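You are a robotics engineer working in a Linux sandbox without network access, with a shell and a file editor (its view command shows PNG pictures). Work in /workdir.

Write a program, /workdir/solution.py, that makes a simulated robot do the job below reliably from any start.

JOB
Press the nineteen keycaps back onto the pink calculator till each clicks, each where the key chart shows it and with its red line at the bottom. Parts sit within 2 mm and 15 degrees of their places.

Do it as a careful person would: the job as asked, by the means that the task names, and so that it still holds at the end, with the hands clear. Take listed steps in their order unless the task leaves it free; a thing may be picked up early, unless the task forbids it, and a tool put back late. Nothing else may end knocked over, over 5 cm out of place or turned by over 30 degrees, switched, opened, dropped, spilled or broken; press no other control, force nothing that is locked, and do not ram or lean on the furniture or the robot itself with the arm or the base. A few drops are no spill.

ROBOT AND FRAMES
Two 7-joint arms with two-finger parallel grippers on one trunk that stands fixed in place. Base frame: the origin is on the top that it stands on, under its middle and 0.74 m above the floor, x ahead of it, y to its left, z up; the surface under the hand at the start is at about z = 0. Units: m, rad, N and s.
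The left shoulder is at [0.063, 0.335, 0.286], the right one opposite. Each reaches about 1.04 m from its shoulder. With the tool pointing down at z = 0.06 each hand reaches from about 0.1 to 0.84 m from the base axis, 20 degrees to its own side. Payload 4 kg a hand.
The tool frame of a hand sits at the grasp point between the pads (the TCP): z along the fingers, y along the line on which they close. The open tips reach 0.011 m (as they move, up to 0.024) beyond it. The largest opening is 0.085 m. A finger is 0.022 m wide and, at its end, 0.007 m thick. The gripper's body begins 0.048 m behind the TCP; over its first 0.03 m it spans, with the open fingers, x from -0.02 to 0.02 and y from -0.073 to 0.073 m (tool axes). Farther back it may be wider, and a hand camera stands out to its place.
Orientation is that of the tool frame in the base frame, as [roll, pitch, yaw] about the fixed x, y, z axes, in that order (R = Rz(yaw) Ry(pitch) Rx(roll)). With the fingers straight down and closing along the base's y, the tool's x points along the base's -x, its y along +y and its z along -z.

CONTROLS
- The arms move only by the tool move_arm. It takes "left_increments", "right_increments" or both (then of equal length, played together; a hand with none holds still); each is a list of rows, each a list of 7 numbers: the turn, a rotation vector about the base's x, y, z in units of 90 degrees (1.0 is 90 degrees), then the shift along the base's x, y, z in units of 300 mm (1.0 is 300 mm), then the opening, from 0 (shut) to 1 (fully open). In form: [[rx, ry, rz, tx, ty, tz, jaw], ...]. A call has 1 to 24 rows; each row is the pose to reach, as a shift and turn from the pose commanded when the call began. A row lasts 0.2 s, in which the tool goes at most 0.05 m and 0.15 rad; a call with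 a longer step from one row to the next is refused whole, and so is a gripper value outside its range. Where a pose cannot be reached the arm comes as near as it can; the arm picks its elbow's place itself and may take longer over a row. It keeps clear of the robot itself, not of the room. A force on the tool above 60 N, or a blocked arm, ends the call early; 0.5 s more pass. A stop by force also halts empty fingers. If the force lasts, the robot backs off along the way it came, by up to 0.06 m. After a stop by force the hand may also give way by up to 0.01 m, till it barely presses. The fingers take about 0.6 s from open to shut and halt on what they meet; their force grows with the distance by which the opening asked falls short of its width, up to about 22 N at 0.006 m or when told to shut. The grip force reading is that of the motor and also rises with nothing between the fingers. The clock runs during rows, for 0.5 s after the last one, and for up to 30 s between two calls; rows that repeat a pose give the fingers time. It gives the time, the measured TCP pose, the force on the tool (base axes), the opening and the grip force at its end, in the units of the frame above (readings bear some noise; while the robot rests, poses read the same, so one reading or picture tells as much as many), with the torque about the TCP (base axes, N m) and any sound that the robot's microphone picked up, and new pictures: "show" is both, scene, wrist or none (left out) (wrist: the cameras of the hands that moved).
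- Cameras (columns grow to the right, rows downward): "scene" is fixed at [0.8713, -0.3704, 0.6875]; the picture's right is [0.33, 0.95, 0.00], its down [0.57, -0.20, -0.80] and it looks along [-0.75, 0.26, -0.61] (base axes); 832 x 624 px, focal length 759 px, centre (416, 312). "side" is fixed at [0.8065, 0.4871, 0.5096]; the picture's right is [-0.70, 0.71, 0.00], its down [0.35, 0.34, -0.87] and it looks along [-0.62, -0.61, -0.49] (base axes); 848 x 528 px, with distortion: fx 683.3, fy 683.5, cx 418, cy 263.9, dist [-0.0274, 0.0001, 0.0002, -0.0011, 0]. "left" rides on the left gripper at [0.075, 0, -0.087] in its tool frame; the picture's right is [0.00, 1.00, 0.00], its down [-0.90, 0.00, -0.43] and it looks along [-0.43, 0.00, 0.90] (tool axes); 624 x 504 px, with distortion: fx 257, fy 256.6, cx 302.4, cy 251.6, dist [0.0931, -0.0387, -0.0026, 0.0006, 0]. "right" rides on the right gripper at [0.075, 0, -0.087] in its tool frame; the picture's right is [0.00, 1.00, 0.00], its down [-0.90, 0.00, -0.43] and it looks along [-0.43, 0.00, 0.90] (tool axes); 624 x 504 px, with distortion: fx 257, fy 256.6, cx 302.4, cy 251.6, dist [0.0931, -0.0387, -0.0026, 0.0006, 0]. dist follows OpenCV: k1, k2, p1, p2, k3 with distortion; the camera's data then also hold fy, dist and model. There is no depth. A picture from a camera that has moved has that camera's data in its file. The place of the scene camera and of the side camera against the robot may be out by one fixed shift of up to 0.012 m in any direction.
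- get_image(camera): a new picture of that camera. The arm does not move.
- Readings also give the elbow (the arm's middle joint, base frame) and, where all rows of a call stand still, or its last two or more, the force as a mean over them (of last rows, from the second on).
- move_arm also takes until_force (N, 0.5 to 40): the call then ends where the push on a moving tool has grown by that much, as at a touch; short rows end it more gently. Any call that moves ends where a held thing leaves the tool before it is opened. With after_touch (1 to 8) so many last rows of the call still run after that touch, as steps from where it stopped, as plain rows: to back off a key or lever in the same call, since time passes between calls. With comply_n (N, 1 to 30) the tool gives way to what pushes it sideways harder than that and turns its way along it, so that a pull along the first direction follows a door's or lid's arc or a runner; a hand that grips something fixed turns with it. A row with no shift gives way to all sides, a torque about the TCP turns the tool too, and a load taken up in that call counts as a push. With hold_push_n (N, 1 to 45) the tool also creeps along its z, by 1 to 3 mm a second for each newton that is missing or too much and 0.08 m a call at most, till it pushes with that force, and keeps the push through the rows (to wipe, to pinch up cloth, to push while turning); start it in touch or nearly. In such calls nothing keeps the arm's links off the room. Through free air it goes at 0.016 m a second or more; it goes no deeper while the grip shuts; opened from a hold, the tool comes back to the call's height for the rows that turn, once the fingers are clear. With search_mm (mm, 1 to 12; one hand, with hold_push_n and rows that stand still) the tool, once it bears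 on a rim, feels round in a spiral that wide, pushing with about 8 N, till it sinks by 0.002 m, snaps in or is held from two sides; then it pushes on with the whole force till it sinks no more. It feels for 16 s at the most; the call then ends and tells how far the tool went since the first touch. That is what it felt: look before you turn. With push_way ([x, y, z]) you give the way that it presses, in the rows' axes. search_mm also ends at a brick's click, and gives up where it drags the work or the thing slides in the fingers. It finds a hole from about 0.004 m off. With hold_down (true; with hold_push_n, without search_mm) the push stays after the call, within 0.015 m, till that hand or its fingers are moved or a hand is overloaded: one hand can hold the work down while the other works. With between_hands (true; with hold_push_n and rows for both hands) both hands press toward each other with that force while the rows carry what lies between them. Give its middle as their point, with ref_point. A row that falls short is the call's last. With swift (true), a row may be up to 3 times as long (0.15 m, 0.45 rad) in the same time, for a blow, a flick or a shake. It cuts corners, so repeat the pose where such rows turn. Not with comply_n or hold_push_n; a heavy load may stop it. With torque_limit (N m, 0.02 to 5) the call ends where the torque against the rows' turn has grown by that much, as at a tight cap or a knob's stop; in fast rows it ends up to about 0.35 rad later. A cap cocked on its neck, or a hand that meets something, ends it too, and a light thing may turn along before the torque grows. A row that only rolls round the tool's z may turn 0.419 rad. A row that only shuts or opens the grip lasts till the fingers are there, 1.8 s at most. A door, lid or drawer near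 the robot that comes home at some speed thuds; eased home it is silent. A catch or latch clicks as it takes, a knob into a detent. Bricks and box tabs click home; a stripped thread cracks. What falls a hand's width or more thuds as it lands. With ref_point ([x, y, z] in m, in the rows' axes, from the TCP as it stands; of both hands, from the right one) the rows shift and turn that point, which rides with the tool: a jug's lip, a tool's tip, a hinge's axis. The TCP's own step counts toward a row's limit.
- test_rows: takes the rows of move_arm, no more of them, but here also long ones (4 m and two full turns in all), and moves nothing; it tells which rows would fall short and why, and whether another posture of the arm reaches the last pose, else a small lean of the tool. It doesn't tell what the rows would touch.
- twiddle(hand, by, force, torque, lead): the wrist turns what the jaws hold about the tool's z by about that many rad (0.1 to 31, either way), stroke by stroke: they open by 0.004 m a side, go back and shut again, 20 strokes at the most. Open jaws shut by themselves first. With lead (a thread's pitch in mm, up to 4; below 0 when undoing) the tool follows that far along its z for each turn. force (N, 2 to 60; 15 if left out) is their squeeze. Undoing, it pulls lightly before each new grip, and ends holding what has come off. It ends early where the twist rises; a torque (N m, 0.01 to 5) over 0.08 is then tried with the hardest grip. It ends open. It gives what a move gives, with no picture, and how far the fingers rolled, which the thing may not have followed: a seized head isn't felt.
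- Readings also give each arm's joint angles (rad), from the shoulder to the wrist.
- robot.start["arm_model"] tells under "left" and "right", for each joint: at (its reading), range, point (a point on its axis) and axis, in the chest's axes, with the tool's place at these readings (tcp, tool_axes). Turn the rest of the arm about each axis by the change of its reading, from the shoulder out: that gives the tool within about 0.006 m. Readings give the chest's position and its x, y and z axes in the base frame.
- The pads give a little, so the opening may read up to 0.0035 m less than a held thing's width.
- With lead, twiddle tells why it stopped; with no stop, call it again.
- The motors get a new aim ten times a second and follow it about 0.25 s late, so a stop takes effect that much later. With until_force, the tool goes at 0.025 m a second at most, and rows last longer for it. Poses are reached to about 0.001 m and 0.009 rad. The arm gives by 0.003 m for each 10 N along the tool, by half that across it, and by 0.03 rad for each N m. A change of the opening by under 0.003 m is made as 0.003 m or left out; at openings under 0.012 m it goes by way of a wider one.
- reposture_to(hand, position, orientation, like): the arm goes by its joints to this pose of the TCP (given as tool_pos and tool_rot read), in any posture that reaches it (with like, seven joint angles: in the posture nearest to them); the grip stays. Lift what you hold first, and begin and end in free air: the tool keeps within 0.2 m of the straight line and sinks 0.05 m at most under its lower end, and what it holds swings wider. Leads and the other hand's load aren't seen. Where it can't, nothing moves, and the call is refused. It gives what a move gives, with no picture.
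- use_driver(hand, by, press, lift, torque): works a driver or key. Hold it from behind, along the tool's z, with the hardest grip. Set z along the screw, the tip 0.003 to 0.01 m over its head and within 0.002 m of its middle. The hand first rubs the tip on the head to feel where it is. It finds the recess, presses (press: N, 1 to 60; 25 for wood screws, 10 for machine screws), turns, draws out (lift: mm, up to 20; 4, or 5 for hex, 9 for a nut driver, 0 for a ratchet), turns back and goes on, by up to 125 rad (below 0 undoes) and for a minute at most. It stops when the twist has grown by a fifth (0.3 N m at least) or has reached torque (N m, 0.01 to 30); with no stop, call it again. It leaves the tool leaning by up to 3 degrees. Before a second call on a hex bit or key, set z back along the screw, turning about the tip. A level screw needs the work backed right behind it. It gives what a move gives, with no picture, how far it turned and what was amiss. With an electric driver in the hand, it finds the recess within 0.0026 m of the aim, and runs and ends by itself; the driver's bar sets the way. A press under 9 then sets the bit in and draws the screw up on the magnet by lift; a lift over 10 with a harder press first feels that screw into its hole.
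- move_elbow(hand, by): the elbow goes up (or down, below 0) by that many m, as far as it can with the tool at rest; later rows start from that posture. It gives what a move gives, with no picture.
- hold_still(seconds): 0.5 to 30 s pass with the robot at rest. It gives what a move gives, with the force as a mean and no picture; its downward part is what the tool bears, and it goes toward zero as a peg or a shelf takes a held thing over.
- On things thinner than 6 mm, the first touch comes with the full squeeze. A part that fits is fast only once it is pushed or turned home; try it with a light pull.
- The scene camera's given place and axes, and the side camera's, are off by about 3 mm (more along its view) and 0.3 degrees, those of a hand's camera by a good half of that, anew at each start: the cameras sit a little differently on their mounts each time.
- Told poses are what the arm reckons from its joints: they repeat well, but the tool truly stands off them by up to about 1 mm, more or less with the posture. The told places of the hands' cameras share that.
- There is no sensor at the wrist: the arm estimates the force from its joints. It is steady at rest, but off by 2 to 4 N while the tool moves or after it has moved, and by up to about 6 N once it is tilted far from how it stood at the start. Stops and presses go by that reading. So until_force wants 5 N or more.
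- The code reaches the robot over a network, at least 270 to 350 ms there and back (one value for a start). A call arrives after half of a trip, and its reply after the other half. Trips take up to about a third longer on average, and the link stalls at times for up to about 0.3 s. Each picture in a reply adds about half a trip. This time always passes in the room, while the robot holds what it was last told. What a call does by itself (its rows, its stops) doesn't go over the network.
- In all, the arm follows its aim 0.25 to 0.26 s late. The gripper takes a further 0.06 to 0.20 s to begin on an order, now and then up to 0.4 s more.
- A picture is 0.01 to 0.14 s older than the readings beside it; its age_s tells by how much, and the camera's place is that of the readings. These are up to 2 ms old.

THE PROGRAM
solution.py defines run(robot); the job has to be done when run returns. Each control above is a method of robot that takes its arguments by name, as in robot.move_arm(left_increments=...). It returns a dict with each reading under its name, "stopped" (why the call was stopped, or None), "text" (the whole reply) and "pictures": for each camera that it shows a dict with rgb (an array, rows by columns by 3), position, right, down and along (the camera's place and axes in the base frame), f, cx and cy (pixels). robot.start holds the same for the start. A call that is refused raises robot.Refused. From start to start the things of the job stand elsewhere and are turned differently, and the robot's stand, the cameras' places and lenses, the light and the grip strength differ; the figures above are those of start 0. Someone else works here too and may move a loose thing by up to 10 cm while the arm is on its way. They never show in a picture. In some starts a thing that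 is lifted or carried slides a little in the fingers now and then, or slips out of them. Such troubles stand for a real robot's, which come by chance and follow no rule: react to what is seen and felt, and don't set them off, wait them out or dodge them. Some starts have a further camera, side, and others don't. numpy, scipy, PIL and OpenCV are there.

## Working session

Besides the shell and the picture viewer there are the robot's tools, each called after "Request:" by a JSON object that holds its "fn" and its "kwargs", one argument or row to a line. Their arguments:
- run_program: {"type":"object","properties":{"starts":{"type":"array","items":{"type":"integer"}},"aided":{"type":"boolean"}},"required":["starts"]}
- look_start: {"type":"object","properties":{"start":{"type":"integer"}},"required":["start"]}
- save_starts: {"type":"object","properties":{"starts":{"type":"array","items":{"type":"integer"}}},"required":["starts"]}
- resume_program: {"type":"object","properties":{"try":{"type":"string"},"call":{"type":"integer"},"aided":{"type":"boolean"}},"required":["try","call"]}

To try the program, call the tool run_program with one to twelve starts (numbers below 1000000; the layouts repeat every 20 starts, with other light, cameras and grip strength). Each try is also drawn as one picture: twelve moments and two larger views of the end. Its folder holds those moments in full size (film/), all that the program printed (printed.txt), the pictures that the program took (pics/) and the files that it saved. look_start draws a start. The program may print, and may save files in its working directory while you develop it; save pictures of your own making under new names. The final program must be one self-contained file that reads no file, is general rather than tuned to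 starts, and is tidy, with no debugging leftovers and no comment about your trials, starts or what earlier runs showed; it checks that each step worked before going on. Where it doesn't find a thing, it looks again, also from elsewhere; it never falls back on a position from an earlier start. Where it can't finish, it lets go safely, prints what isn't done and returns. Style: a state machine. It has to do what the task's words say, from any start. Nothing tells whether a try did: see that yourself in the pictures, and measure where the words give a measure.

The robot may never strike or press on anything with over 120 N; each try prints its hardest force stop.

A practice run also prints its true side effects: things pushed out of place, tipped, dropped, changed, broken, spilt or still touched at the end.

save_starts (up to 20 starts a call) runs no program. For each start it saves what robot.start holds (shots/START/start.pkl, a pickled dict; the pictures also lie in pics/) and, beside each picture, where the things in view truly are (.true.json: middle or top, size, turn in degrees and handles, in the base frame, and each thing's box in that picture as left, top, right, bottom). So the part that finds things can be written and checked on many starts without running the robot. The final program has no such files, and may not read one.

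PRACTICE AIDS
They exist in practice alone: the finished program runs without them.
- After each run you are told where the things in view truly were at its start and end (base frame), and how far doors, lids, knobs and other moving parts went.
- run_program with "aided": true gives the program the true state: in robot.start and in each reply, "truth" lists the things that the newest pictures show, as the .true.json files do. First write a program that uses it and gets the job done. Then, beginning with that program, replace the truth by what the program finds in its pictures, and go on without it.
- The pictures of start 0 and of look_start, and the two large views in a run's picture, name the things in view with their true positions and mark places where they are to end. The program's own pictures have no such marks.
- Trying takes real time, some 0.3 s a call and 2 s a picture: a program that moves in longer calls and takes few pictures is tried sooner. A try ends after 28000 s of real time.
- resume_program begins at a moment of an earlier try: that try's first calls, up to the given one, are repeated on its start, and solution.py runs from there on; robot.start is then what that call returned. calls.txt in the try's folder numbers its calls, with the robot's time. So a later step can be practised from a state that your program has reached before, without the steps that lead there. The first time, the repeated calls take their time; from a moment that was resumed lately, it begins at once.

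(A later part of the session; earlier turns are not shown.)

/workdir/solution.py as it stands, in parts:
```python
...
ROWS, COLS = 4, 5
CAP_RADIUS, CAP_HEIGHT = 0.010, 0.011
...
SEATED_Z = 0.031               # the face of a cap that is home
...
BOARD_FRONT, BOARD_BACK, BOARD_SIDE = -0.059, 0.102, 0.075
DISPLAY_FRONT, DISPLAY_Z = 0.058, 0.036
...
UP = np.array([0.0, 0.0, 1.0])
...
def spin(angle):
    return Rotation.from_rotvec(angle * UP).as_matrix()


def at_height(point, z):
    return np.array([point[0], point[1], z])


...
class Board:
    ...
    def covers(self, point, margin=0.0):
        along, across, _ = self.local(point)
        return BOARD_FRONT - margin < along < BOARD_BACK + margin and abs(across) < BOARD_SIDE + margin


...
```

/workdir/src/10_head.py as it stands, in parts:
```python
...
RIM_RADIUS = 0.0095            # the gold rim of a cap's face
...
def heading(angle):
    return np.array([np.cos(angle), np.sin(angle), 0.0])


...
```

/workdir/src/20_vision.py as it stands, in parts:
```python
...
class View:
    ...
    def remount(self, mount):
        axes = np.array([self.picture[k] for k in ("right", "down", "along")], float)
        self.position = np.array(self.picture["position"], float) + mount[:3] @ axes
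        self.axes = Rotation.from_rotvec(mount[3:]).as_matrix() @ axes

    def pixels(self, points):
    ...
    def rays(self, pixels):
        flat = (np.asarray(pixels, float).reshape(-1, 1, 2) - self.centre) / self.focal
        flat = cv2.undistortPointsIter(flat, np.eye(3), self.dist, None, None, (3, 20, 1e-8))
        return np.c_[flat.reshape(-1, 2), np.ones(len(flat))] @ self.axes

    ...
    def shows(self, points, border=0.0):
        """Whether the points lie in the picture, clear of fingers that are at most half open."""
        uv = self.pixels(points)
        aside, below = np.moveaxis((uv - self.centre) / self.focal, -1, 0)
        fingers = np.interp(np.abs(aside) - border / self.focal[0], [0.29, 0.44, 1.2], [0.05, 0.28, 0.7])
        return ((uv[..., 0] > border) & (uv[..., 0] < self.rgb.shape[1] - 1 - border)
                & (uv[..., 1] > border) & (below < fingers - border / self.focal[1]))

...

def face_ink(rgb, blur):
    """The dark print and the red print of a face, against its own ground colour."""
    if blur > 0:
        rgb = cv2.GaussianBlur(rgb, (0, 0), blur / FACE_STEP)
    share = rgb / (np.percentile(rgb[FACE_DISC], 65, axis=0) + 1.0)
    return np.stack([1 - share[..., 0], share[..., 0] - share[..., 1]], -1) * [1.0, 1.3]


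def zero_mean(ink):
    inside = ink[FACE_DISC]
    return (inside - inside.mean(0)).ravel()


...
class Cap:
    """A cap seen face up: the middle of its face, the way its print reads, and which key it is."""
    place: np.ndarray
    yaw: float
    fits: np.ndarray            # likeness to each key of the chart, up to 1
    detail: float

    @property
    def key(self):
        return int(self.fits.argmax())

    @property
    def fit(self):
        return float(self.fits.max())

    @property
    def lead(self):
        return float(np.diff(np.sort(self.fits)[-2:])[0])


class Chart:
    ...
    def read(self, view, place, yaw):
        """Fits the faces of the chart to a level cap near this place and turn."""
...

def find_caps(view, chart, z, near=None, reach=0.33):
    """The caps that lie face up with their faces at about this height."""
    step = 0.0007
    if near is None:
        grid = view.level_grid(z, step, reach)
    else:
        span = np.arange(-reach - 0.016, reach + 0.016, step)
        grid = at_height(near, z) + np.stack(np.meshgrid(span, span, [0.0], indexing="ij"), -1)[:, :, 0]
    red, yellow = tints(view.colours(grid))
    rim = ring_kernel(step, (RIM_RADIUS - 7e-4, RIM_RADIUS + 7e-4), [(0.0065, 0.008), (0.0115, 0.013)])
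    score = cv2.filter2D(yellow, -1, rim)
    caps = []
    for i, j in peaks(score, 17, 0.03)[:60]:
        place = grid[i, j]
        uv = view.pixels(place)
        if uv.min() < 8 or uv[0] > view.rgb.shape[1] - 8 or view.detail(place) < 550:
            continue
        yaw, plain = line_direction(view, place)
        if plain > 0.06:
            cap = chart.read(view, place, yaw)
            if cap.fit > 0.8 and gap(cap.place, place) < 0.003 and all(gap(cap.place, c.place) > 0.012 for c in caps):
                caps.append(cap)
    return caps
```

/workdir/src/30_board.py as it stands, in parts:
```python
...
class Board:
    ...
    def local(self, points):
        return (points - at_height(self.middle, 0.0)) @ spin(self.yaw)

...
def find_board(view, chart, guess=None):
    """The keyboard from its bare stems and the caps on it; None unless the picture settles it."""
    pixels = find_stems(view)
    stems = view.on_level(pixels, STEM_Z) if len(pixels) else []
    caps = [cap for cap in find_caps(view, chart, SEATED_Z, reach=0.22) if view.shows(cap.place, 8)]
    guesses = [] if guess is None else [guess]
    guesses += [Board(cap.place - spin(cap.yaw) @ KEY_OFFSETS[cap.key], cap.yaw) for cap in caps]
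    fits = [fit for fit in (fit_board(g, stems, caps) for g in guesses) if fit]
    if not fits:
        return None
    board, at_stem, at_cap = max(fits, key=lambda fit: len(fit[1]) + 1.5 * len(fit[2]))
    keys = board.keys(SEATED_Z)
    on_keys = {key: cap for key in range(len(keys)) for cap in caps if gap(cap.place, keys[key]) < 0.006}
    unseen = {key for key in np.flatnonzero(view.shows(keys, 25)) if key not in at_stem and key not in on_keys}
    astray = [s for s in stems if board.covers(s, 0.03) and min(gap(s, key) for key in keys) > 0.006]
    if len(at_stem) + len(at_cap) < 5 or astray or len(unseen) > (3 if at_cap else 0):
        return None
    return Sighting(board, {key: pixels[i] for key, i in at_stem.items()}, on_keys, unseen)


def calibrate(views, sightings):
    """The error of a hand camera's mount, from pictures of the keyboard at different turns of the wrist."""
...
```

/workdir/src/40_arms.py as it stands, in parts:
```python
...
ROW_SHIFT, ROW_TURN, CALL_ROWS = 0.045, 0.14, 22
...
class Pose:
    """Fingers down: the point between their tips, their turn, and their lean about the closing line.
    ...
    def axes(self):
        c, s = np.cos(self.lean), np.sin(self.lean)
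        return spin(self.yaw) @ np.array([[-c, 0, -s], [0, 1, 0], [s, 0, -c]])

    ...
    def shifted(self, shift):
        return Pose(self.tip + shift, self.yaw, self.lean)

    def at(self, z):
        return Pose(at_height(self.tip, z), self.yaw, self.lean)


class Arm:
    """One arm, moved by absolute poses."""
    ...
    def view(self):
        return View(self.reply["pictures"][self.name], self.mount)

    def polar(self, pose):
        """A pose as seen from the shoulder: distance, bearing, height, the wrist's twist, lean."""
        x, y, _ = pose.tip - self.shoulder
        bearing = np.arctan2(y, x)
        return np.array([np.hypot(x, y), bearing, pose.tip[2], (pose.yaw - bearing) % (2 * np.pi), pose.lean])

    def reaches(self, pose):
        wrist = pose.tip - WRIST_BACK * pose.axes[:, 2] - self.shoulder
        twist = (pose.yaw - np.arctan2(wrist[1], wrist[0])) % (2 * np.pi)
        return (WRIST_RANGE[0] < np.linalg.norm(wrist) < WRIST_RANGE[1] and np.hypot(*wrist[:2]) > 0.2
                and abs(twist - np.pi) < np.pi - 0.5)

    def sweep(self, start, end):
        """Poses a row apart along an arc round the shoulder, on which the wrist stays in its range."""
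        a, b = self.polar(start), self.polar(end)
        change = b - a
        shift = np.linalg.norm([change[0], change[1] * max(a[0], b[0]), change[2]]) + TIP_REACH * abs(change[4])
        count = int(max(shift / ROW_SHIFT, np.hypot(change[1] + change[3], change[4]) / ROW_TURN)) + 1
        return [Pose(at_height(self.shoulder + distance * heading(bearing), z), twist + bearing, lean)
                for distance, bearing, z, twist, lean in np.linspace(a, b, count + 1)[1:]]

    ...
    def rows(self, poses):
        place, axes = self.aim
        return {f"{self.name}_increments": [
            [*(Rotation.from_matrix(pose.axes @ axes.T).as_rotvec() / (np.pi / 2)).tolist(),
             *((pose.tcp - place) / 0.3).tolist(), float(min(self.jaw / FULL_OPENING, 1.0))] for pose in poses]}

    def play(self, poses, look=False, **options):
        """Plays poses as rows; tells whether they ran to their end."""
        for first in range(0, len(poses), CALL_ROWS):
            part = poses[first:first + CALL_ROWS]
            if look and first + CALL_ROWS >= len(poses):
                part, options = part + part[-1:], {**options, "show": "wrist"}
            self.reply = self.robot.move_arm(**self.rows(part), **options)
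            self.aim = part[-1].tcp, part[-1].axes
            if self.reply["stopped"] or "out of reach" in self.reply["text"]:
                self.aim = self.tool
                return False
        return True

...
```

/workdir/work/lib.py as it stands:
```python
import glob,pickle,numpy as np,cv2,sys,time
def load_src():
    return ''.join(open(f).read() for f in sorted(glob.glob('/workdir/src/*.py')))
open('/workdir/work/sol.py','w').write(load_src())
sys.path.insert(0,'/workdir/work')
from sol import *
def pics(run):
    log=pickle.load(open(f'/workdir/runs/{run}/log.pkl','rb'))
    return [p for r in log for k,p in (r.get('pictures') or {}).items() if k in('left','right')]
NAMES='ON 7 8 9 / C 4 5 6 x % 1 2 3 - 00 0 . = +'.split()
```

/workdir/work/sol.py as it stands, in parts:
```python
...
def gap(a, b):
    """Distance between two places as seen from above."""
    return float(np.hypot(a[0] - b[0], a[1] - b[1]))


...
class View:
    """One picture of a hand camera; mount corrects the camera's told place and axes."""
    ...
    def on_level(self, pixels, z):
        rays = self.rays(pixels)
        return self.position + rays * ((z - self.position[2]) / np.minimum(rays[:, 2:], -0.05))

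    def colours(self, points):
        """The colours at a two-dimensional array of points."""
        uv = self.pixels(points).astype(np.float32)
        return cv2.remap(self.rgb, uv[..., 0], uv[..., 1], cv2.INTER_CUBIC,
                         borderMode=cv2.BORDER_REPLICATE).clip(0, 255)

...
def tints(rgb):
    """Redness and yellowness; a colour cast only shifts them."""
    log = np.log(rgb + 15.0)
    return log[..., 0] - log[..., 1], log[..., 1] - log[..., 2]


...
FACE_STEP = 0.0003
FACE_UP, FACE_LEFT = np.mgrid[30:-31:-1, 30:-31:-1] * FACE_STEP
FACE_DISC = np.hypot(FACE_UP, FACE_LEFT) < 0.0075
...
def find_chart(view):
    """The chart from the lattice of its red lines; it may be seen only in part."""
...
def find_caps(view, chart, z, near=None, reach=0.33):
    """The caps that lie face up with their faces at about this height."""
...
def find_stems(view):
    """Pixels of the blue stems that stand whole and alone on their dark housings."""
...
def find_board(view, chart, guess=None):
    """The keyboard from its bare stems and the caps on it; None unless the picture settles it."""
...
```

View /workdir/runs/008_start0/pics/099_left.png

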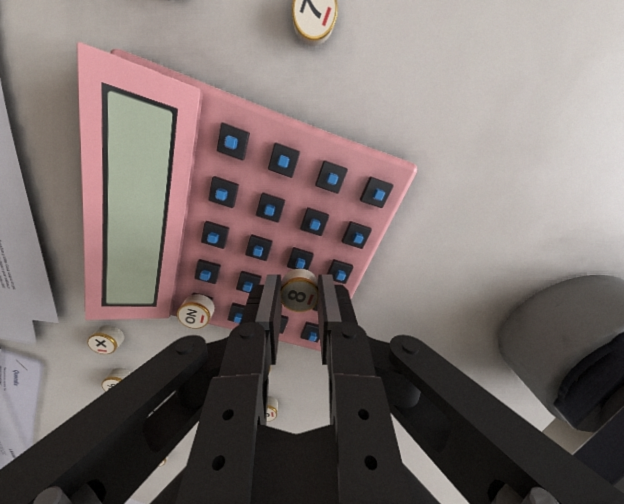

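```bash
cd /workdir
cat >> work/lib.py <<'E'
import json,os
from PIL import Image
def shot(path):
    path=path if path.startswith('/') else '/workdir/runs/'+path
    path=path.removesuffix('.png')
    p=json.load(open(path+'.json')); p['rgb']=np.array(Image.open(path+'.png').convert('RGB')); return p
def shots(run):
    return [(os.path.basename(f)[:-4],shot(f)) for f in sorted(glob.glob(f'/workdir/runs/{run}/pics/*.png')) if f.endswith(('left.png','right.png')) and not os.path.basename(f).startswith('000')]
def chart_of(run):
    best=None
    for n,p in shots(run)[:20]:
        c=find_chart(View(p))
        if c and c.whole and (best is None or c.detail>best.detail): best=c
    return best
E
cat > work/t7.py <<'E'
from lib import *
import sol
run='008_start0'
S=shots(run); print([n for n,_ in S])
ch=chart_of(run); print(ch.detail)
def newink(rgb, blur):
    if blur > 0:
        rgb = cv2.GaussianBlur(rgb, (0, 0), blur / FACE_STEP)
    inside=rgb[FACE_DISC]; 
    B=np.stack([np.ones_like(FACE_UP),FACE_UP,FACE_LEFT],-1)
    w=np.ones(len(inside),bool)
    for _ in range(3):
        c=np.linalg.lstsq(B[FACE_DISC][w],inside[w],rcond=None)[0]
        w=(inside-B[FACE_DISC]@c)[:,1]>-0.02*inside[:,1]
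    share=rgb/(np.maximum(B@c,0)+1)
    return np.stack([1 - share[..., 0], share[..., 0] - share[..., 1]], -1) * [1.0, 1.3]
def rim_z(view,cap,zs):
    a=np.linspace(0,2*np.pi,48,endpoint=False); ring=np.stack([np.cos(a),np.sin(a),0*a],-1)
    rs=np.arange(0.0075,0.0135,0.0001)
    y=tints(view.colours(cap.place+rs[:,None,None]*ring))[1]
    prof=np.median(y,1); k=prof.argmax()
    w=np.clip(prof-(prof[0]+prof[k])/2,0,None)
    r=w@rs/w.sum()
    return r
for f in (sol.face_ink,newink):
    sol.face_ink=f; ch.banks={}
    out=[]
    for n,p in S[-4:]:
        v=View(p); tip=v.position+v.axes.T@np.array([0,0,0])
        cs=find_caps(v,ch,0.058,near=v.on_level([299,293],0.058)[0],reach=0.006)
        out.append([(NAMES[c.key],round(c.fit,3),round(c.lead,3),round(rim_z(v,c,0)*1e3,2)) for c in cs])
    print(out)
    for n,p in S[1:7]:
        v=View(p)
        print(n,[(NAMES[c.key],round(c.fit,2),round(c.lead,2),int(c.detail),round(rim_z(v,c,0)*1e3,2)) for c in find_caps(v,ch,0.011)])
b=None
for n,p in S[1:4]:
    v=View(p); s=find_board(v,ch,b); print(n,len(find_stems(v)),s and (len(s.stems),list(s.caps),s.unseen))
cv2.imwrite('work/a.png',np.hstack([p['rgb'][...,::-1] for n,p in S[1:4]]))
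E
python3 work/t7.py
```

```text
['001_right', '003_left', '005_left', '006_left', '008_left', '009_left', '014_left', '019_left', '024_left', '029_left', '034_left', '039_left', '044_left', '049_left', '054_left', '059_left', '064_left', '069_left', '074_left', '079_left', '084_left', '089_left', '094_left', '099_left', '104_left', '109_left', '113_left', '118_left', '123_left']
1015.9225478964457
[[('8', 0.853, 0.051, np.float64(8.97))], [('8', 0.857, 0.051, np.float64(8.93))], [('8', 0.847, 0.05, np.float64(8.96))], [('8', 0.85, 0.052, np.float64(8.98))]]
003_left [('9', 0.98, 0.06, 1370, np.float64(9.49)), ('4', 0.98, 0.17, 1363, np.float64(9.56)), ('1', 0.98, 0.15, 1154, np.float64(9.51)), ('6', 0.97, 0.04, 1253, np.float64(9.31)), ('7', 0.97, 0.15, 1295, np.float64(9.41)), ('8', 0.96, 0.04, 1112, np.float64(9.55)), ('/', 0.96, 0.05, 903, np.float64(9.48)), ('.', 0.96, 0.26, 1068, np.float64(9.38)), ('-', 0.96, 0.18, 824, np.float64(9.43)), ('00', 0.93, 0.12, 1025, np.float64(9.43)), ('%', 0.94, 0.12, 890, np.float64(9.36)), ('0', 0.94, 0.06, 807, np.float64(9.33)), ('x', 0.98, 0.18, 890, np.float64(9.48)), ('ON', 0.83, 0.17, 1129, np.float64(10.71))]
005_left [('x', 0.97, 0.19, 909, np.float64(9.32)), ('4', 0.97, 0.14, 951, np.float64(9.42)), ('1', 0.97, 0.09, 777, np.float64(9.27)), ('C', 0.94, 0.2, 650, np.float64(9.2)), ('ON', 0.8, 0.16, 1135, np.float64(10.67))]
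006_left [('1', 0.98, 0.16, 1306, np.float64(9.39)), ('8', 0.97, 0.04, 1517, np.float64(9.56)), ('7', 0.97, 0.15, 1484, np.float64(9.58)), ('.', 0.99, 0.29, 1610, np.float64(9.38)), ('6', 0.98, 0.04, 1391, np.float64(9.4)), ('9', 0.97, 0.05, 1129, np.float64(9.55)), ('4', 0.97, 0.18, 1276, np.float64(9.49))]
008_left [('9', 0.98, 0.06, 1198, np.float64(9.58)), ('4', 0.97, 0.18, 1437, np.float64(9.57)), ('C', 0.97, 0.23, 926, np.float64(9.37)), ('x', 0.97, 0.19, 1092, np.float64(9.38)), ('8', 0.97, 0.04, 1245, np.float64(9.62)), ('1', 0.95, 0.12, 1083, np.float64(9.45)), ('+', 0.96, 0.03, 682, np.float64(9.37))]
009_left [('x', 0.97, 0.21, 1402, np.float64(9.5)), ('4', 0.97, 0.18, 1456, np.float64(9.48)), ('8', 0.96, 0.04, 1382, np.float64(9.49)), ('9', 0.96, 0.05, 1139, np.float64(9.41)), ('%', 0.94, 0.19, 1153, np.float64(9.51)), ('3', 0.94, 0.08, 800, np.float64(9.23))]
014_left [('x', 0.97, 0.19, 932, np.float64(9.45))]
[[('8', 0.868, 0.055, np.float64(8.97))], [('8', 0.869, 0.055, np.float64(8.94))], [('8', 0.863, 0.055, np.float64(8.96))], [('8', 0.866, 0.056, np.float64(8.98))]]
003_left [('9', 0.97, 0.06, 1370, np.float64(9.49)), ('4', 0.98, 0.18, 1363, np.float64(9.56)), ('1', 0.98, 0.16, 1154, np.float64(9.51)), ('6', 0.97, 0.04, 1253, np.float64(9.31)), ('7', 0.97, 0.15, 1295, np.float64(9.4)), ('8', 0.96, 0.04, 1112, np.float64(9.55)), ('/', 0.96, 0.05, 903, np.float64(9.48)), ('.', 0.96, 0.27, 1068, np.float64(9.38)), ('-', 0.96, 0.17, 824, np.float64(9.43)), ('00', 0.95, 0.14, 1025, np.float64(9.42)), ('%', 0.96, 0.15, 890, np.float64(9.37)), ('0', 0.94, 0.06, 807, np.float64(9.33)), ('x', 0.98, 0.17, 890, np.float64(9.48)), ('ON', 0.82, 0.17, 1129, np.float64(10.73))]
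005_left [('x', 0.97, 0.19, 909, np.float64(9.32)), ('4', 0.98, 0.15, 951, np.float64(9.42)), ('1', 0.97, 0.1, 777, np.float64(9.27)), ('C', 0.95, 0.22, 650, np.float64(9.2))]
006_left [('1', 0.98, 0.16, 1306, np.float64(9.39)), ('8', 0.97, 0.04, 1517, np.float64(9.55)), ('7', 0.98, 0.15, 1484, np.float64(9.58)), ('.', 0.99, 0.3, 1610, np.float64(9.38)), ('6', 0.97, 0.04, 1391, np.float64(9.4)), ('9', 0.97, 0.05, 1129, np.float64(9.55)), ('4', 0.98, 0.19, 1276, np.float64(9.49))]
008_left [('9', 0.98, 0.06, 1198, np.float64(9.58)), ('4', 0.97, 0.19, 1437, np.float64(9.57)), ('C', 0.98, 0.25, 926, np.float64(9.36)), ('x', 0.97, 0.18, 1092, np.float64(9.38)), ('8', 0.97, 0.04, 1245, np.float64(9.63)), ('1', 0.96, 0.13, 1083, np.float64(9.45)), ('+', 0.96, 0.03, 682, np.float64(9.37))]
009_left [('x', 0.97, 0.22, 1402, np.float64(9.5)), ('4', 0.97, 0.19, 1456, np.float64(9.49)), ('8', 0.96, 0.04, 1382, np.float64(9.49)), ('9', 0.95, 0.05, 1139, np.float64(9.41)), ('%', 0.94, 0.2, 1153, np.float64(9.51)), ('3', 0.94, 0.08, 800, np.float64(9.24))]
014_left [('x', 0.97, 0.18, 932, np.float64(9.46))]
003_left 19 None
005_left 19 None
006_left 19 (19, [0], set())
```

View /workdir/work/a.png

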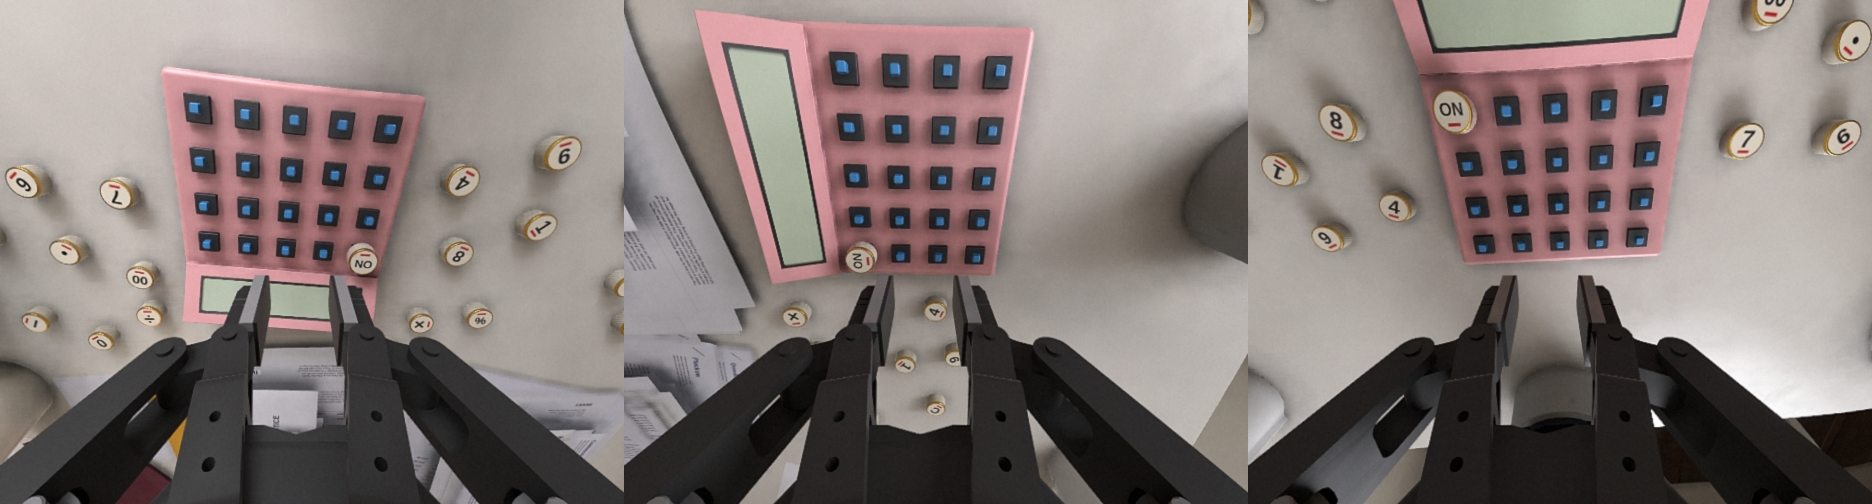

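```bash
cd /workdir; cat > work/t8.py <<'E'
from lib import *
S=shots('008_start0'); ch=chart_of('008_start0')
ims=[]
for n,p in (S[6],S[-1]):
    v=View(p)
    for z in (0.052,0.055,0.058,0.061):
        c=find_caps(v,ch,z,near=v.on_level([299,293],z)[0],reach=0.006)[0]
        print(n,z,round(c.fit,3))
    c=find_caps(v,ch,0.058,near=v.on_level([299,293],0.058)[0],reach=0.006)[0]
    u,l=np.mgrid[60:-61:-1,60:-61:-1]*0.00025
    ims.append(cv2.resize(v.colours(c.place+u[...,None]*heading(c.yaw)+l[...,None]*heading(c.yaw+np.pi/2))*1.8,(400,400)))
ims.append(cv2.resize(ch.faces[2],(400,400)))
ims.append(cv2.resize(v.rgb[255:335,260:340]*1.8,(400,400),interpolation=cv2.INTER_CUBIC))
cv2.imwrite('work/a.png',np.hstack(ims)[...,::-1].clip(0,255))
E
python3 work/t8.py
```

```text
014_left 0.052 0.858
014_left 0.055 0.871
014_left 0.058 0.865
014_left 0.061 0.848
123_left 0.052 0.844
123_left 0.055 0.856
123_left 0.058 0.85
123_left 0.061 0.834[ WARN:0@1.769] global loadsave.cpp:1063 imwrite_ Unsupported depth image for selected encoder is fallbacked to CV_8U.
```

View /workdir/work/a.png

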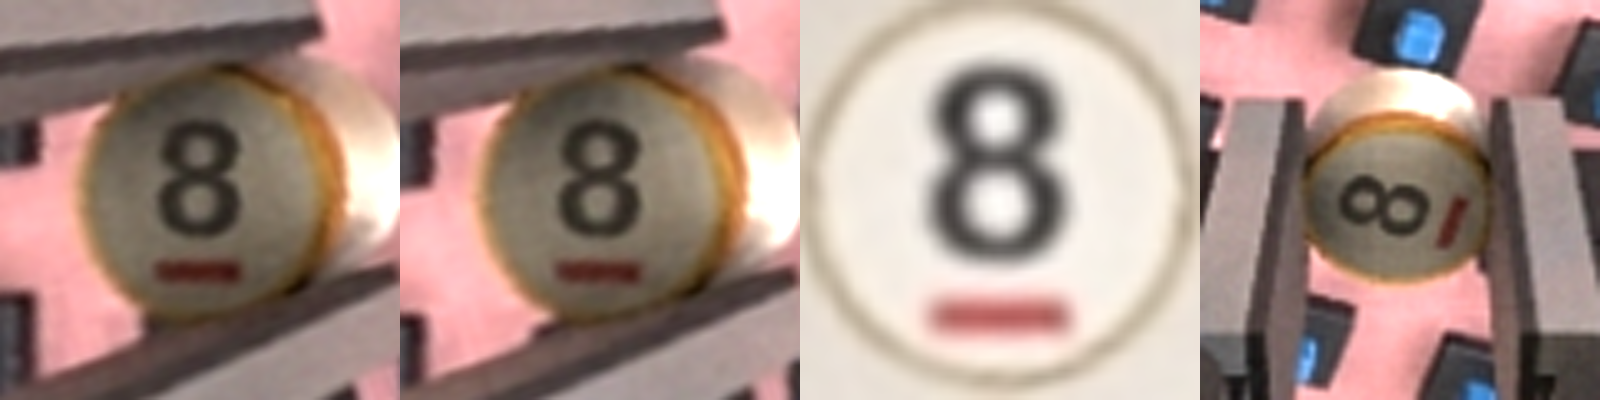

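```bash
cd /workdir; cat > work/t9.py <<'E'
from lib import *
import sol
S=shots('008_start0'); ch=chart_of('008_start0')
old=sol.face_ink
Q=np.stack([np.ones_like(FACE_UP),FACE_UP,FACE_LEFT,FACE_UP**2,FACE_UP*FACE_LEFT,FACE_LEFT**2],-1)*np.array([1,1e2,1e2,1e4,1e4,1e4])
def quad(rgb, blur):
    rgb = cv2.GaussianBlur(rgb, (0, 0), blur / FACE_STEP)
    inside=rgb[FACE_DISC][::3]; B=Q[FACE_DISC][::3]
    w=np.ones(len(inside),bool)
    for _ in range(4):
        c=np.linalg.solve(B[w].T@B[w],B[w].T@inside[w])
        w=(inside-B@c)[:,1]>-0.02*inside[:,1]
    share=rgb/(np.maximum(Q@c,0)+1)
    return np.stack([1 - share[..., 0], share[..., 0] - share[..., 1]], -1) * [1.0, 1.3]
def mk(n):
  K=cv2.getStructuringElement(cv2.MORPH_ELLIPSE,(n,n))
  def clos(rgb,blur):
    rgb = cv2.GaussianBlur(rgb, (0, 0), blur / FACE_STEP)
    share=rgb/(cv2.morphologyEx(rgb,cv2.MORPH_CLOSE,K)+1)
    return np.stack([1 - share[..., 0], share[..., 0] - share[..., 1]], -1) * [1.0, 1.3]
  return clos
runs=[(r,pics(r)) for r in ('006_start11','006_start5','006_start15')]
for name,f in (('old',old),('quad',quad),('c17',mk(17)),('c25',mk(25))):
    sol.face_ink=f; ch.banks={}; t=time.time()
    v=View(S[-1][1]); c=find_caps(v,ch,0.058,near=v.on_level([299,293],0.058)[0],reach=0.006)[0]
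    print(name,'held',round(c.fit,3),round(c.lead,3))
    for r,P in runs:
        V=[View(p) for p in P]; c2=max([c for c in map(find_chart,V) if c and c.whole],key=lambda c:c.detail)
        C=[c for v in V for c in find_caps(v,c2,0.011)]
        good=[c for c in C if c.detail>1000]
        wrong=sum(1 for c in C if any(gap(c.place,g.place)<0.008 and g.key!=c.key and g.detail>c.detail for g in good))
        print('   ',r,len(C),len(good),'wrong',wrong,'fit',np.percentile([c.fit for c in good],[5,50]).round(3),'lead',np.percentile([c.lead for c in good],[0,5,20,50]).round(3))
    print(time.time()-t)
E
python3 work/t9.py
```

```text
old held 0.85 0.052
    006_start11 137 61 wrong 5 fit [0.905 0.979] lead [0.024 0.033 0.057 0.15 ]Traceback (most recent call last):
  File "/workdir/work/t9.py", line 28, in <module>
    V=[View(p) for p in P]; c2=max([c for c in map(find_chart,V) if c and c.whole],key=lambda c:c.detail)
                               ~~~^^^^^^^^^^^^^^^^^^^^^^^^^^^^^^^^^^^^^^^^^^^^^^^^^^^^^^^^^^^^^^^^^^^^^^^
ValueError: max() iterable argument is empty
```

```bash
cd /workdir; sed -i "s/('006_start11','006_start5','006_start15')/('006_start11','006_start15','002_start0')/" work/t9.py; python3 work/t9.py
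```

```text
old held 0.85 0.052
    006_start11 137 61 wrong 5 fit [0.905 0.979] lead [0.024 0.033 0.057 0.15 ]
    006_start15 135 48 wrong 3 fit [0.926 0.967] lead [0.028 0.032 0.048 0.129]
    002_start0 106 62 wrong 1 fit [0.947 0.971] lead [0.034 0.037 0.051 0.147]
7.053224802017212
quad held 0.968 0.058
    006_start11 136 61 wrong 5 fit [0.902 0.979] lead [0.027 0.044 0.07  0.167]
    006_start15 136 49 wrong 3 fit [0.867 0.969] lead [0.037 0.041 0.066 0.157]
    002_start0 107 63 wrong 0 fit [0.942 0.97 ] lead [0.043 0.049 0.061 0.172]
7.054317474365234
c17 held 0.962 0.071
    006_start11 136 60 wrong 5 fit [0.922 0.982] lead [0.03  0.052 0.073 0.179]
    006_start15 131 47 wrong 3 fit [0.956 0.976] lead [0.039 0.046 0.071 0.154]
    002_start0 108 63 wrong 0 fit [0.948 0.975] lead [0.036 0.05  0.069 0.171]
7.170310735702515
c25 held 0.934 0.05
    006_start11 137 61 wrong 5 fit [0.911 0.981] lead [0.024 0.041 0.067 0.173]
    006_start15 137 49 wrong 2 fit [0.949 0.973] lead [0.037 0.041 0.066 0.148]
    002_start0 109 63 wrong 0 fit [0.951 0.974] lead [0.042 0.044 0.063 0.163]
8.264802932739258
```

```bash
cd /workdir; python3 - <<'E'
s=open('src/20_vision.py').read()
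old=s[s.index('def face_ink'):s.index('def zero_mean')]
new='''def face_ink(rgb, blur):
    """The dark print and the red print of a face, against the ground colour round them."""
    rgb = cv2.GaussianBlur(rgb, (0, 0), blur / FACE_STEP)
    ground = cv2.morphologyEx(rgb, cv2.MORPH_CLOSE, cv2.getStructuringElement(cv2.MORPH_ELLIPSE, (17, 17)))
    share = rgb / (ground + 1.0)
    return np.stack([1 - share[..., 0], share[..., 0] - share[..., 1]], -1) * [1.0, 1.3]


'''
s=s.replace(old,new)
s=s.replace('''def find_caps(view''','''def rim_height(view, place):
    """The height of a face, from how large its rim looks."""
    radii = np.arange(0.0075, 0.0135, 0.0001)
    circle = np.array([heading(angle) for angle in np.linspace(0, 2 * np.pi, 48, endpoint=False)])
    gold = np.median(tints(view.colours(place + radii[:, None, None] * circle))[1], axis=1)
    weight = np.clip(gold - (gold[0] + gold.max()) / 2, 1e-9, None)
    return view.position[2] - (view.position[2] - place[2]) * RIM_RADIUS * weight.sum() / (weight @ radii)


def find_caps(view''')
open('src/20_vision.py','w').write(s)
s=open('src/30_board.py').read()
s=s.replace("if view.shows(cap.place, 8)]","if view.shows(cap.place)]")
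open('src/30_board.py','w').write(s)
E
cat > work/t10.py <<'E'
from lib import *
S=shots('008_start0'); ch=chart_of('008_start0')
V=[View(p) for n,p in S[1:4]]
b=None;G=[]
for v in V:
    s=find_board(v,ch,b);b=s.board;G.append(s)
m=calibrate(V,G);print(m)
for v in V: v.remount(m)
b=find_board(V[0],ch,b).board
def tri(obs):
    A=np.zeros((3,3));c=np.zeros(3)
    for i,px in obs:
        d=V[i].rays(px)[0];d/=np.linalg.norm(d);M=np.eye(3)-np.outer(d,d);A+=M;c+=M@V[i].position
    return (b.local(np.linalg.solve(A,c))*1e3).round(1)
print('front right top',tri([(0,(163,68)),(1,(1034-624,28)),(2,(1659-1248,253))]))
print('front left top',tri([(0,(426,97)),(1,(993-624,273)),(2,(1462-1248,260))]))
print('disp front right',tri([(0,(186,263)),(1,(803-624,25)),(2,(1694-1248,57))]))
print('disp front left',tri([(0,(380,279)),(1,(838-624,274)),(2,(1420-1248,73))]))
print('disp back right',tri([(0,(183,321)),(1,(696-624,10))]))
print('disp back left',tri([(0,(374,333)),(1,(773-624,283))]))
for v in V:
    print([(NAMES[c.key],round(rim_height(v,c.place)*1e3)) for c in find_caps(v,ch,0.011)])
E
python3 work/t10.py
```

```text
[ 0.00188343 -0.00036712 -0.00045172  0.00330117  0.00147888  0.0009178 ]
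front right top [-57.4 -73.7  10.5]
front left top [-58.7  76.6   5.3]
disp front right [ 57.6 -69.6  22.7]
disp front left [59.5 71.2 20.5]
disp back right [ 97.5 -69.6  37.4]
disp back left [104.2  75.4  28.3]
[('9', 10), ('1', 11), ('4', 12), ('6', 8), ('7', 10), ('8', 12), ('/', 12), ('.', 10), ('00', 10), ('-', 11), ('0', 9), ('%', 9), ('x', 11)]
[('x', 9), ('4', 10), ('1', 8), ('C', 6)]
[('1', 9), ('8', 12), ('7', 12), ('.', 8), ('6', 9), ('9', 12), ('4', 11)]
```

```bash
cd /workdir; cat > src/50_table.py <<'E'
# ---------------------------------------------------------------------------------------------
# What is known of the table, and the room that a hand needs on it
# ---------------------------------------------------------------------------------------------

PICK_JAW, RELEASE_JAW = 0.030, 0.026


def marked(points, margin):
    """Obstacles are rows of x, y, z and the distance to keep from that point."""
    points = np.reshape(points, (-1, 3))
    return np.c_[points, np.full(len(points), margin)]


def rings(middle, radius, heights, count=12):
    return [at_height(middle + radius * heading(angle), z)
            for angle in np.linspace(0, 2 * np.pi, count, endpoint=False) for z in heights]


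def patch(origin, along, across, step):
    """Points on a rectangle, given by a corner and its two sides."""
    a, b = (np.linspace(0, 1, int(np.linalg.norm(side) / step) + 2) for side in (along, across))
    return origin + a[:, None, None] * along + b[None, :, None] * across


def clearance(pose, obstacles, jaw=PICK_JAW):
    """The room to spare round the hand at this pose, and on its way there along the fingers."""
    half = jaw / 2
    rear, front, side, foot = np.array([                 # towards the camera, sideways, above the tips
        (-0.011, 0.011, half + 0.0075, 0.0),             # pads
        (-0.014, 0.014, half + 0.016, 0.020),            # fingers
        (-0.020, 0.020, half + 0.034, 0.037),
        (-0.020, 0.020, 0.068, 0.060),
        (-0.040, 0.040, 0.045, 0.075),                   # body
        (0.000, 0.100, 0.025, 0.088),                    # camera
        (-0.048, 0.098, 0.048, 0.150)]).T[:, :, None]    # wrist
    x, y, z = ((obstacles[:, :3] - pose.tip) @ pose.axes).T
    outside = np.maximum([np.maximum(rear - x, x - front), np.abs(y) - side, foot + z], 0.0)
    return float((np.linalg.norm(outside, axis=0).min(0) - obstacles[:, 3]).min(initial=1.0))


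class Table:
    """What the pictures have shown so far."""

    def __init__(self, arms):
        self.chart = None
        self.board = None
        self.mounted = set()        # keys with their cap on the stem
        self.loose = []             # caps that lie face up on the table
        self.spots = []             # places where caps have lain, so where the table is bare and level
        self.standing = np.zeros((0, 3))
        self.robot = marked([rings(arm.shoulder, 0.047, (0.03, 0.1, 0.2, 0.3)) for arm in arms]
                            + [rings(np.zeros(3), 0.06, (0.03, 0.1, 0.25, 0.45))], 0.015)

    def tall(self):
        """The obstacles that a travelling hand may meet."""
        parts = [self.robot, marked(self.standing, 0.007), marked(self.standing * [1, 1, 0.4], 0.003)]
        if self.chart:
            up, left, _ = self.chart.axes
            corner = self.chart.origin - 0.056 * up - 0.080 * left
            parts.append(marked(patch(corner, 0.146 * up, 0.160 * left, 0.008), 0.004))
        return np.vstack(parts)

    def obstacles(self, but=None):
        """All obstacles but one cap."""
        along, across = spin(self.board.yaw).T[:2]
        corner = self.board.middle - BOARD_SIDE * across
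        keys = patch(corner + BOARD_FRONT * along + SEATED_Z * UP, (DISPLAY_FRONT - BOARD_FRONT) * along,
                     2 * BOARD_SIDE * across, 0.008)
        display = patch(corner + DISPLAY_FRONT * along + DISPLAY_Z * UP, (BOARD_BACK - DISPLAY_FRONT) * along,
                        2 * BOARD_SIDE * across, 0.008)
        caps = [at_height(cap.place, 1.0e-2) for cap in self.loose if cap is not but]
        return np.vstack([self.tall(), marked(keys, 0.002), marked(display, 0.002), marked(caps, CAP_RADIUS + 0.0015)])

    def note_board(self, view):
        sighting = find_board(view, self.chart, self.board)
        if sighting:
            self.board = sighting.board
            self.mounted |= {key for key, cap in sighting.caps.items() if cap.key == key}
            self.mounted -= set(sighting.stems)
            self.standing = self.standing[[z > DISPLAY_Z + 0.015 or not self.board.covers(np.array([x, y, z]), 0.015)
                                           for x, y, z in self.standing]]
        return sighting

    def note_caps(self, view):
        """Takes in the caps that the view shows on the table, and returns them."""
        seen = [cap for cap in find_caps(view, self.chart, CAP_HEIGHT)
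                if abs(rim_height(view, cap.place) - CAP_HEIGHT) < 0.06 * view.position[2]
                and not self.board.covers(view.on_level(view.pixels(cap.place), SEATED_Z)[0], -0.008)]
        for cap in seen:
            there = [old for old in self.loose if gap(old.place, cap.place) < 0.014]
            if there and there[0].detail > 1.15 * cap.detail and gap(there[0].place, cap.place) < 0.006:
                continue
            self.loose = [old for old in self.loose if gap(old.place, cap.place) >= 0.014
                          and not (old.key == cap.key and old.sure and cap.sure)] + [cap]
            if all(gap(spot, cap.place) > 0.015 for spot in self.spots):
                self.spots.append(at_height(cap.place, 0.0))
        return seen

    def forget(self, cap):
        self.loose = [other for other in self.loose if other is not cap]

    def wanted(self):
        """The loose caps paired with the bare keys that they are most like."""
        keys = [key for key in range(ROWS * COLS) if key not in self.mounted]
        if not self.loose or not keys:
            return []
        caps, columns = linear_sum_assignment([cap.fits[keys] for cap in self.loose], maximize=True)
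        return [(self.loose[i], self.loose[i].key if self.loose[i].sure else keys[j]) for i, j in zip(caps, columns)]


E
cat > src/60_plan.py <<'E'
# ---------------------------------------------------------------------------------------------
# Planning
# ---------------------------------------------------------------------------------------------

CRUISE_Z = 0.048               # at this height the tips and a held cap pass over the calculator
SURVEY_Z = 0.25
GRIP_DEPTH = 0.0035            # how far the tips reach down a cap on its way to the stem
RELEASE_Z = SEATED_Z + 0.0005  # the tips stay above the neighbouring caps
YAWS = np.linspace(-np.pi, np.pi, 24, endpoint=False)


@dataclass
class Grip:
    """A way to hold a cap."""
    arm: Arm
    cap: Cap
    key: int
    pose: Pose
    direct: bool                # whether the cap can go from this grip to its stem

    def carried_to(self, place, yaw):
        """The hand's pose that brings the cap's face to this place and turn."""
        turn = yaw - self.cap.yaw
        return Pose(place + spin(turn) @ (self.pose.tip - self.cap.place), self.pose.yaw + turn, self.pose.lean)


def lifted(pose):
    """The pose drawn back along the fingers to the cruising height."""
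    return pose.shifted((CRUISE_Z - pose.tip[2]) / pose.axes[2, 2] * pose.axes[:, 2])


def workable(arm, pose):
    return arm.reaches(pose) and arm.reaches(lifted(pose))


def nearby(obstacles, point):
    return obstacles[np.linalg.norm(obstacles[:, :2] - point[:2], axis=1) < 0.3]


def effort(arm, pose):
    """A cost for the wrist's turn and the hand's way to a pose."""
    return 0.25 * abs(arm.polar(pose)[3] - arm.polar(arm.pose)[3]) + 3.0 * gap(pose.tip, arm.pose.tip)


def over_key(table, grip):
    return grip.carried_to(table.board.keys(RELEASE_Z + GRIP_DEPTH)[grip.key], table.board.yaw)


def direct_grips(table, arm, cap, key):
    """Upright grips, with their costs, from which this arm brings the cap to its stem."""
    obstacles, tall = nearby(table.obstacles(but=cap), cap.place), nearby(table.tall(), table.board.middle)
    for yaw in YAWS:
        grip = Grip(arm, cap, key, Pose(cap.place - GRIP_DEPTH * UP, yaw), True)
        goal = over_key(table, grip)
        if workable(arm, grip.pose) and workable(arm, goal):
            room = min(clearance(grip.pose, obstacles), clearance(goal, tall))
            keys_in_view = min((table.board.middle - goal.tip) @ goal.axes[:, 0], 0.0)
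            if room > 0:
                yield effort(arm, grip.pose) - 150 * min(room, 0.008) - 10 * keys_in_view, grip


def relay_grips(table, arm, cap, key):
    """Deep grips, with their costs, that serve to bring the cap to a better place."""
    obstacles = nearby(table.obstacles(but=cap), cap.place)
    for lean in (0.0, 0.25, -0.25, 0.45, -0.45, 0.6, -0.55):
        for yaw in YAWS:
            pose = Pose(at_height(cap.place, 0.002 + 0.011 * abs(np.sin(lean))), yaw, lean)
            if workable(arm, pose) and (room := clearance(pose, obstacles)) > 0:
                cost = effort(arm, pose) - 200 * min(room, 0.012) + 2 * abs(lean)
                yield cost, Grip(arm, cap, key, pose, False)


def stopovers(table, arms, grip):
    """Poses, the nearest first, that set a held cap down where it can be gripped for its stem."""
    obstacles = table.obstacles(but=grip.cap)
    for spot in sorted(table.spots, key=lambda spot: gap(spot, grip.arm.pose.tip) + gap(spot, table.board.middle)):
        around = nearby(obstacles, spot)
        if (np.linalg.norm(around[:, :2] - spot[:2], axis=1) - around[:, 3]).min(initial=1.0) < 0.026:
            continue
        for turn in sorted(YAWS[::2], key=abs):
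            cap = Cap(at_height(spot, CAP_HEIGHT), grip.cap.yaw + turn, grip.cap.fits, grip.cap.detail)
            pose = grip.carried_to(cap.place, cap.yaw)
            if (workable(grip.arm, pose) and clearance(pose, around) > 0.004
                    and any(any(direct_grips(table, arm, cap, grip.key)) for arm in arms)):
                yield pose
                break


def viewpoints(table, arm, target, height):
    """Poses, with their costs, from which the target is in the clear part of the picture."""
    tall = nearby(table.tall(), target)
    for rise, aside in [(rise, aside) for rise in (0.0, 0.05, 0.11) for aside in (0.0, -0.07, 0.07)]:
        for yaw in YAWS:
            pose = Pose(at_height(target + spin(yaw) @ [0.055, aside, 0.0], height + rise), yaw)
            if arm.reaches(pose) and clearance(pose, tall) > 0.012:
                yield effort(arm, pose) + 25 * rise + 12 * abs(aside), pose


def route(table, arm, goal):
    """The lowest way to a pose that keeps well clear of what stands on the table."""
    start, tall = arm.pose, table.tall()
    ways = []
    for height in (CRUISE_Z, 0.08, 0.12, 0.16, 0.2, SURVEY_Z):
        a, b = (pose.at(max(pose.tip[2], height)) for pose in (start, goal))
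        room = min(clearance(pose, tall) for pose in [a, *arm.sweep(a, b, fine=3)])
        stops = [pose for pose, near in ((a, start), (b, goal)) if pose.tip[2] > near.tip[2] + 0.003] + [goal]
        ways.append((min(room, 0.015) - 0.03 * height, stops))
        if room > 0.015:
            break
    return arm.path(max(ways, key=lambda way: way[0])[1])


E
python3 - <<'E'
s=open('/workdir/src/40_arms.py').read()
s=s.replace("def sweep(self, start, end):","def sweep(self, start, end, fine=1):").replace("count = int(max(shift / ROW_SHIFT, np.hypot(change[1] + change[3], change[4]) / ROW_TURN)) + 1","count = int(fine * max(shift / ROW_SHIFT, np.hypot(change[1] + change[3], change[4]) / ROW_TURN)) + 1")
s=s.replace('''    def play(self''','''    def can_play(self, poses):
        stride = len(poses) // CALL_ROWS + 1
        return "every row is in reach" in self.robot.test_rows(**self.rows(poses[::-stride][::-1]))["text"]

    def play(self''')
s=s.rstrip()+"\n\n\n"
open('/workdir/src/40_arms.py','w').write(s)
s=open('/workdir/src/20_vision.py').read()
s=s.replace('''    @property
    def lead(self):
        return float(np.diff(np.sort(self.fits)[-2:])[0])
''','''    @property
    def sure(self):
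        return self.detail > 950 and self.fit > 0.9 and self.fit - np.sort(self.fits)[-2] > 0.02
''')
open('/workdir/src/20_vision.py','w').write(s)
E
grep -rn "test_rows" runs/004_start2/solution.py | head -3; head -c 1500 runs/004_start2/printed.txt
```

```text
44:    return robot.test_rows(**{A.n+'_increments':rows})
left t=6.2 p=[0.4002 0.5988 0.401 ] err=[ 0.2 -1.2  1. ] F=[-0.2, 0.1, -1.2] T=[-0.1, 0.02, 0.02] op=0.03 gf=0.0 q=[-1.342, 0.813, -1.789, 1.19, 0.89, 1.984, 3.063]
right t=12.2 p=[ 2.494e-01 -1.000e-04  1.201e-01] err=[-0.6 -0.1  0.1] F=[1.1, -0.2, -0.1] T=[0.09, 0.09, 0.07] op=0.0296 gf=0.2 q=[1.735, 0.59, 0.995, 2.025, -0.651, 0.883, -1.948]
{'stopped': None, 'text': "right hand would fall short: row 1, 2 (row 1: the arm would meet the robot's body; short by 0.085 m and 0.0 rad; no clear posture reaches the last pose from here; it does with the tool turned by [0.367, 0.367, 0.0] rad about the base axes)", 'right hand would fall short': "row 1, 2 (row 1: the arm would meet the robot's body; short by 0.085 m and 0.0 rad; no clear posture reaches the last pose from here; it does with the tool turned by [0.367, 0.367, 0.0] rad about the base axes)"}
(0.157, 0.375) -1 right hand would fall short: row 1, 2, 3 (row 1: the arm would meet the robot's body; short by 0.21 m and 1.449 rad; no clear posture reaches the last pose from here)
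(0.157, 0.375) 0 right hand would fall short: row 1, 2, 3 (row 1: joint 7 at its end (1 is at the shoulder); short by 0.143 m and 0.593 rad; no clear posture reaches the last pose from here)
(0.157, 0.375) 0.8 right hand would fall short: row 1, 2, 3 (row 1: joint 7 at its end (1 is at the shoulder); short by 0.059 m and 0.122 rad; no clear posture reaches the last pose from here; it does with the tool turned by [0.367, 0.384, 0.0] rad about the base
```

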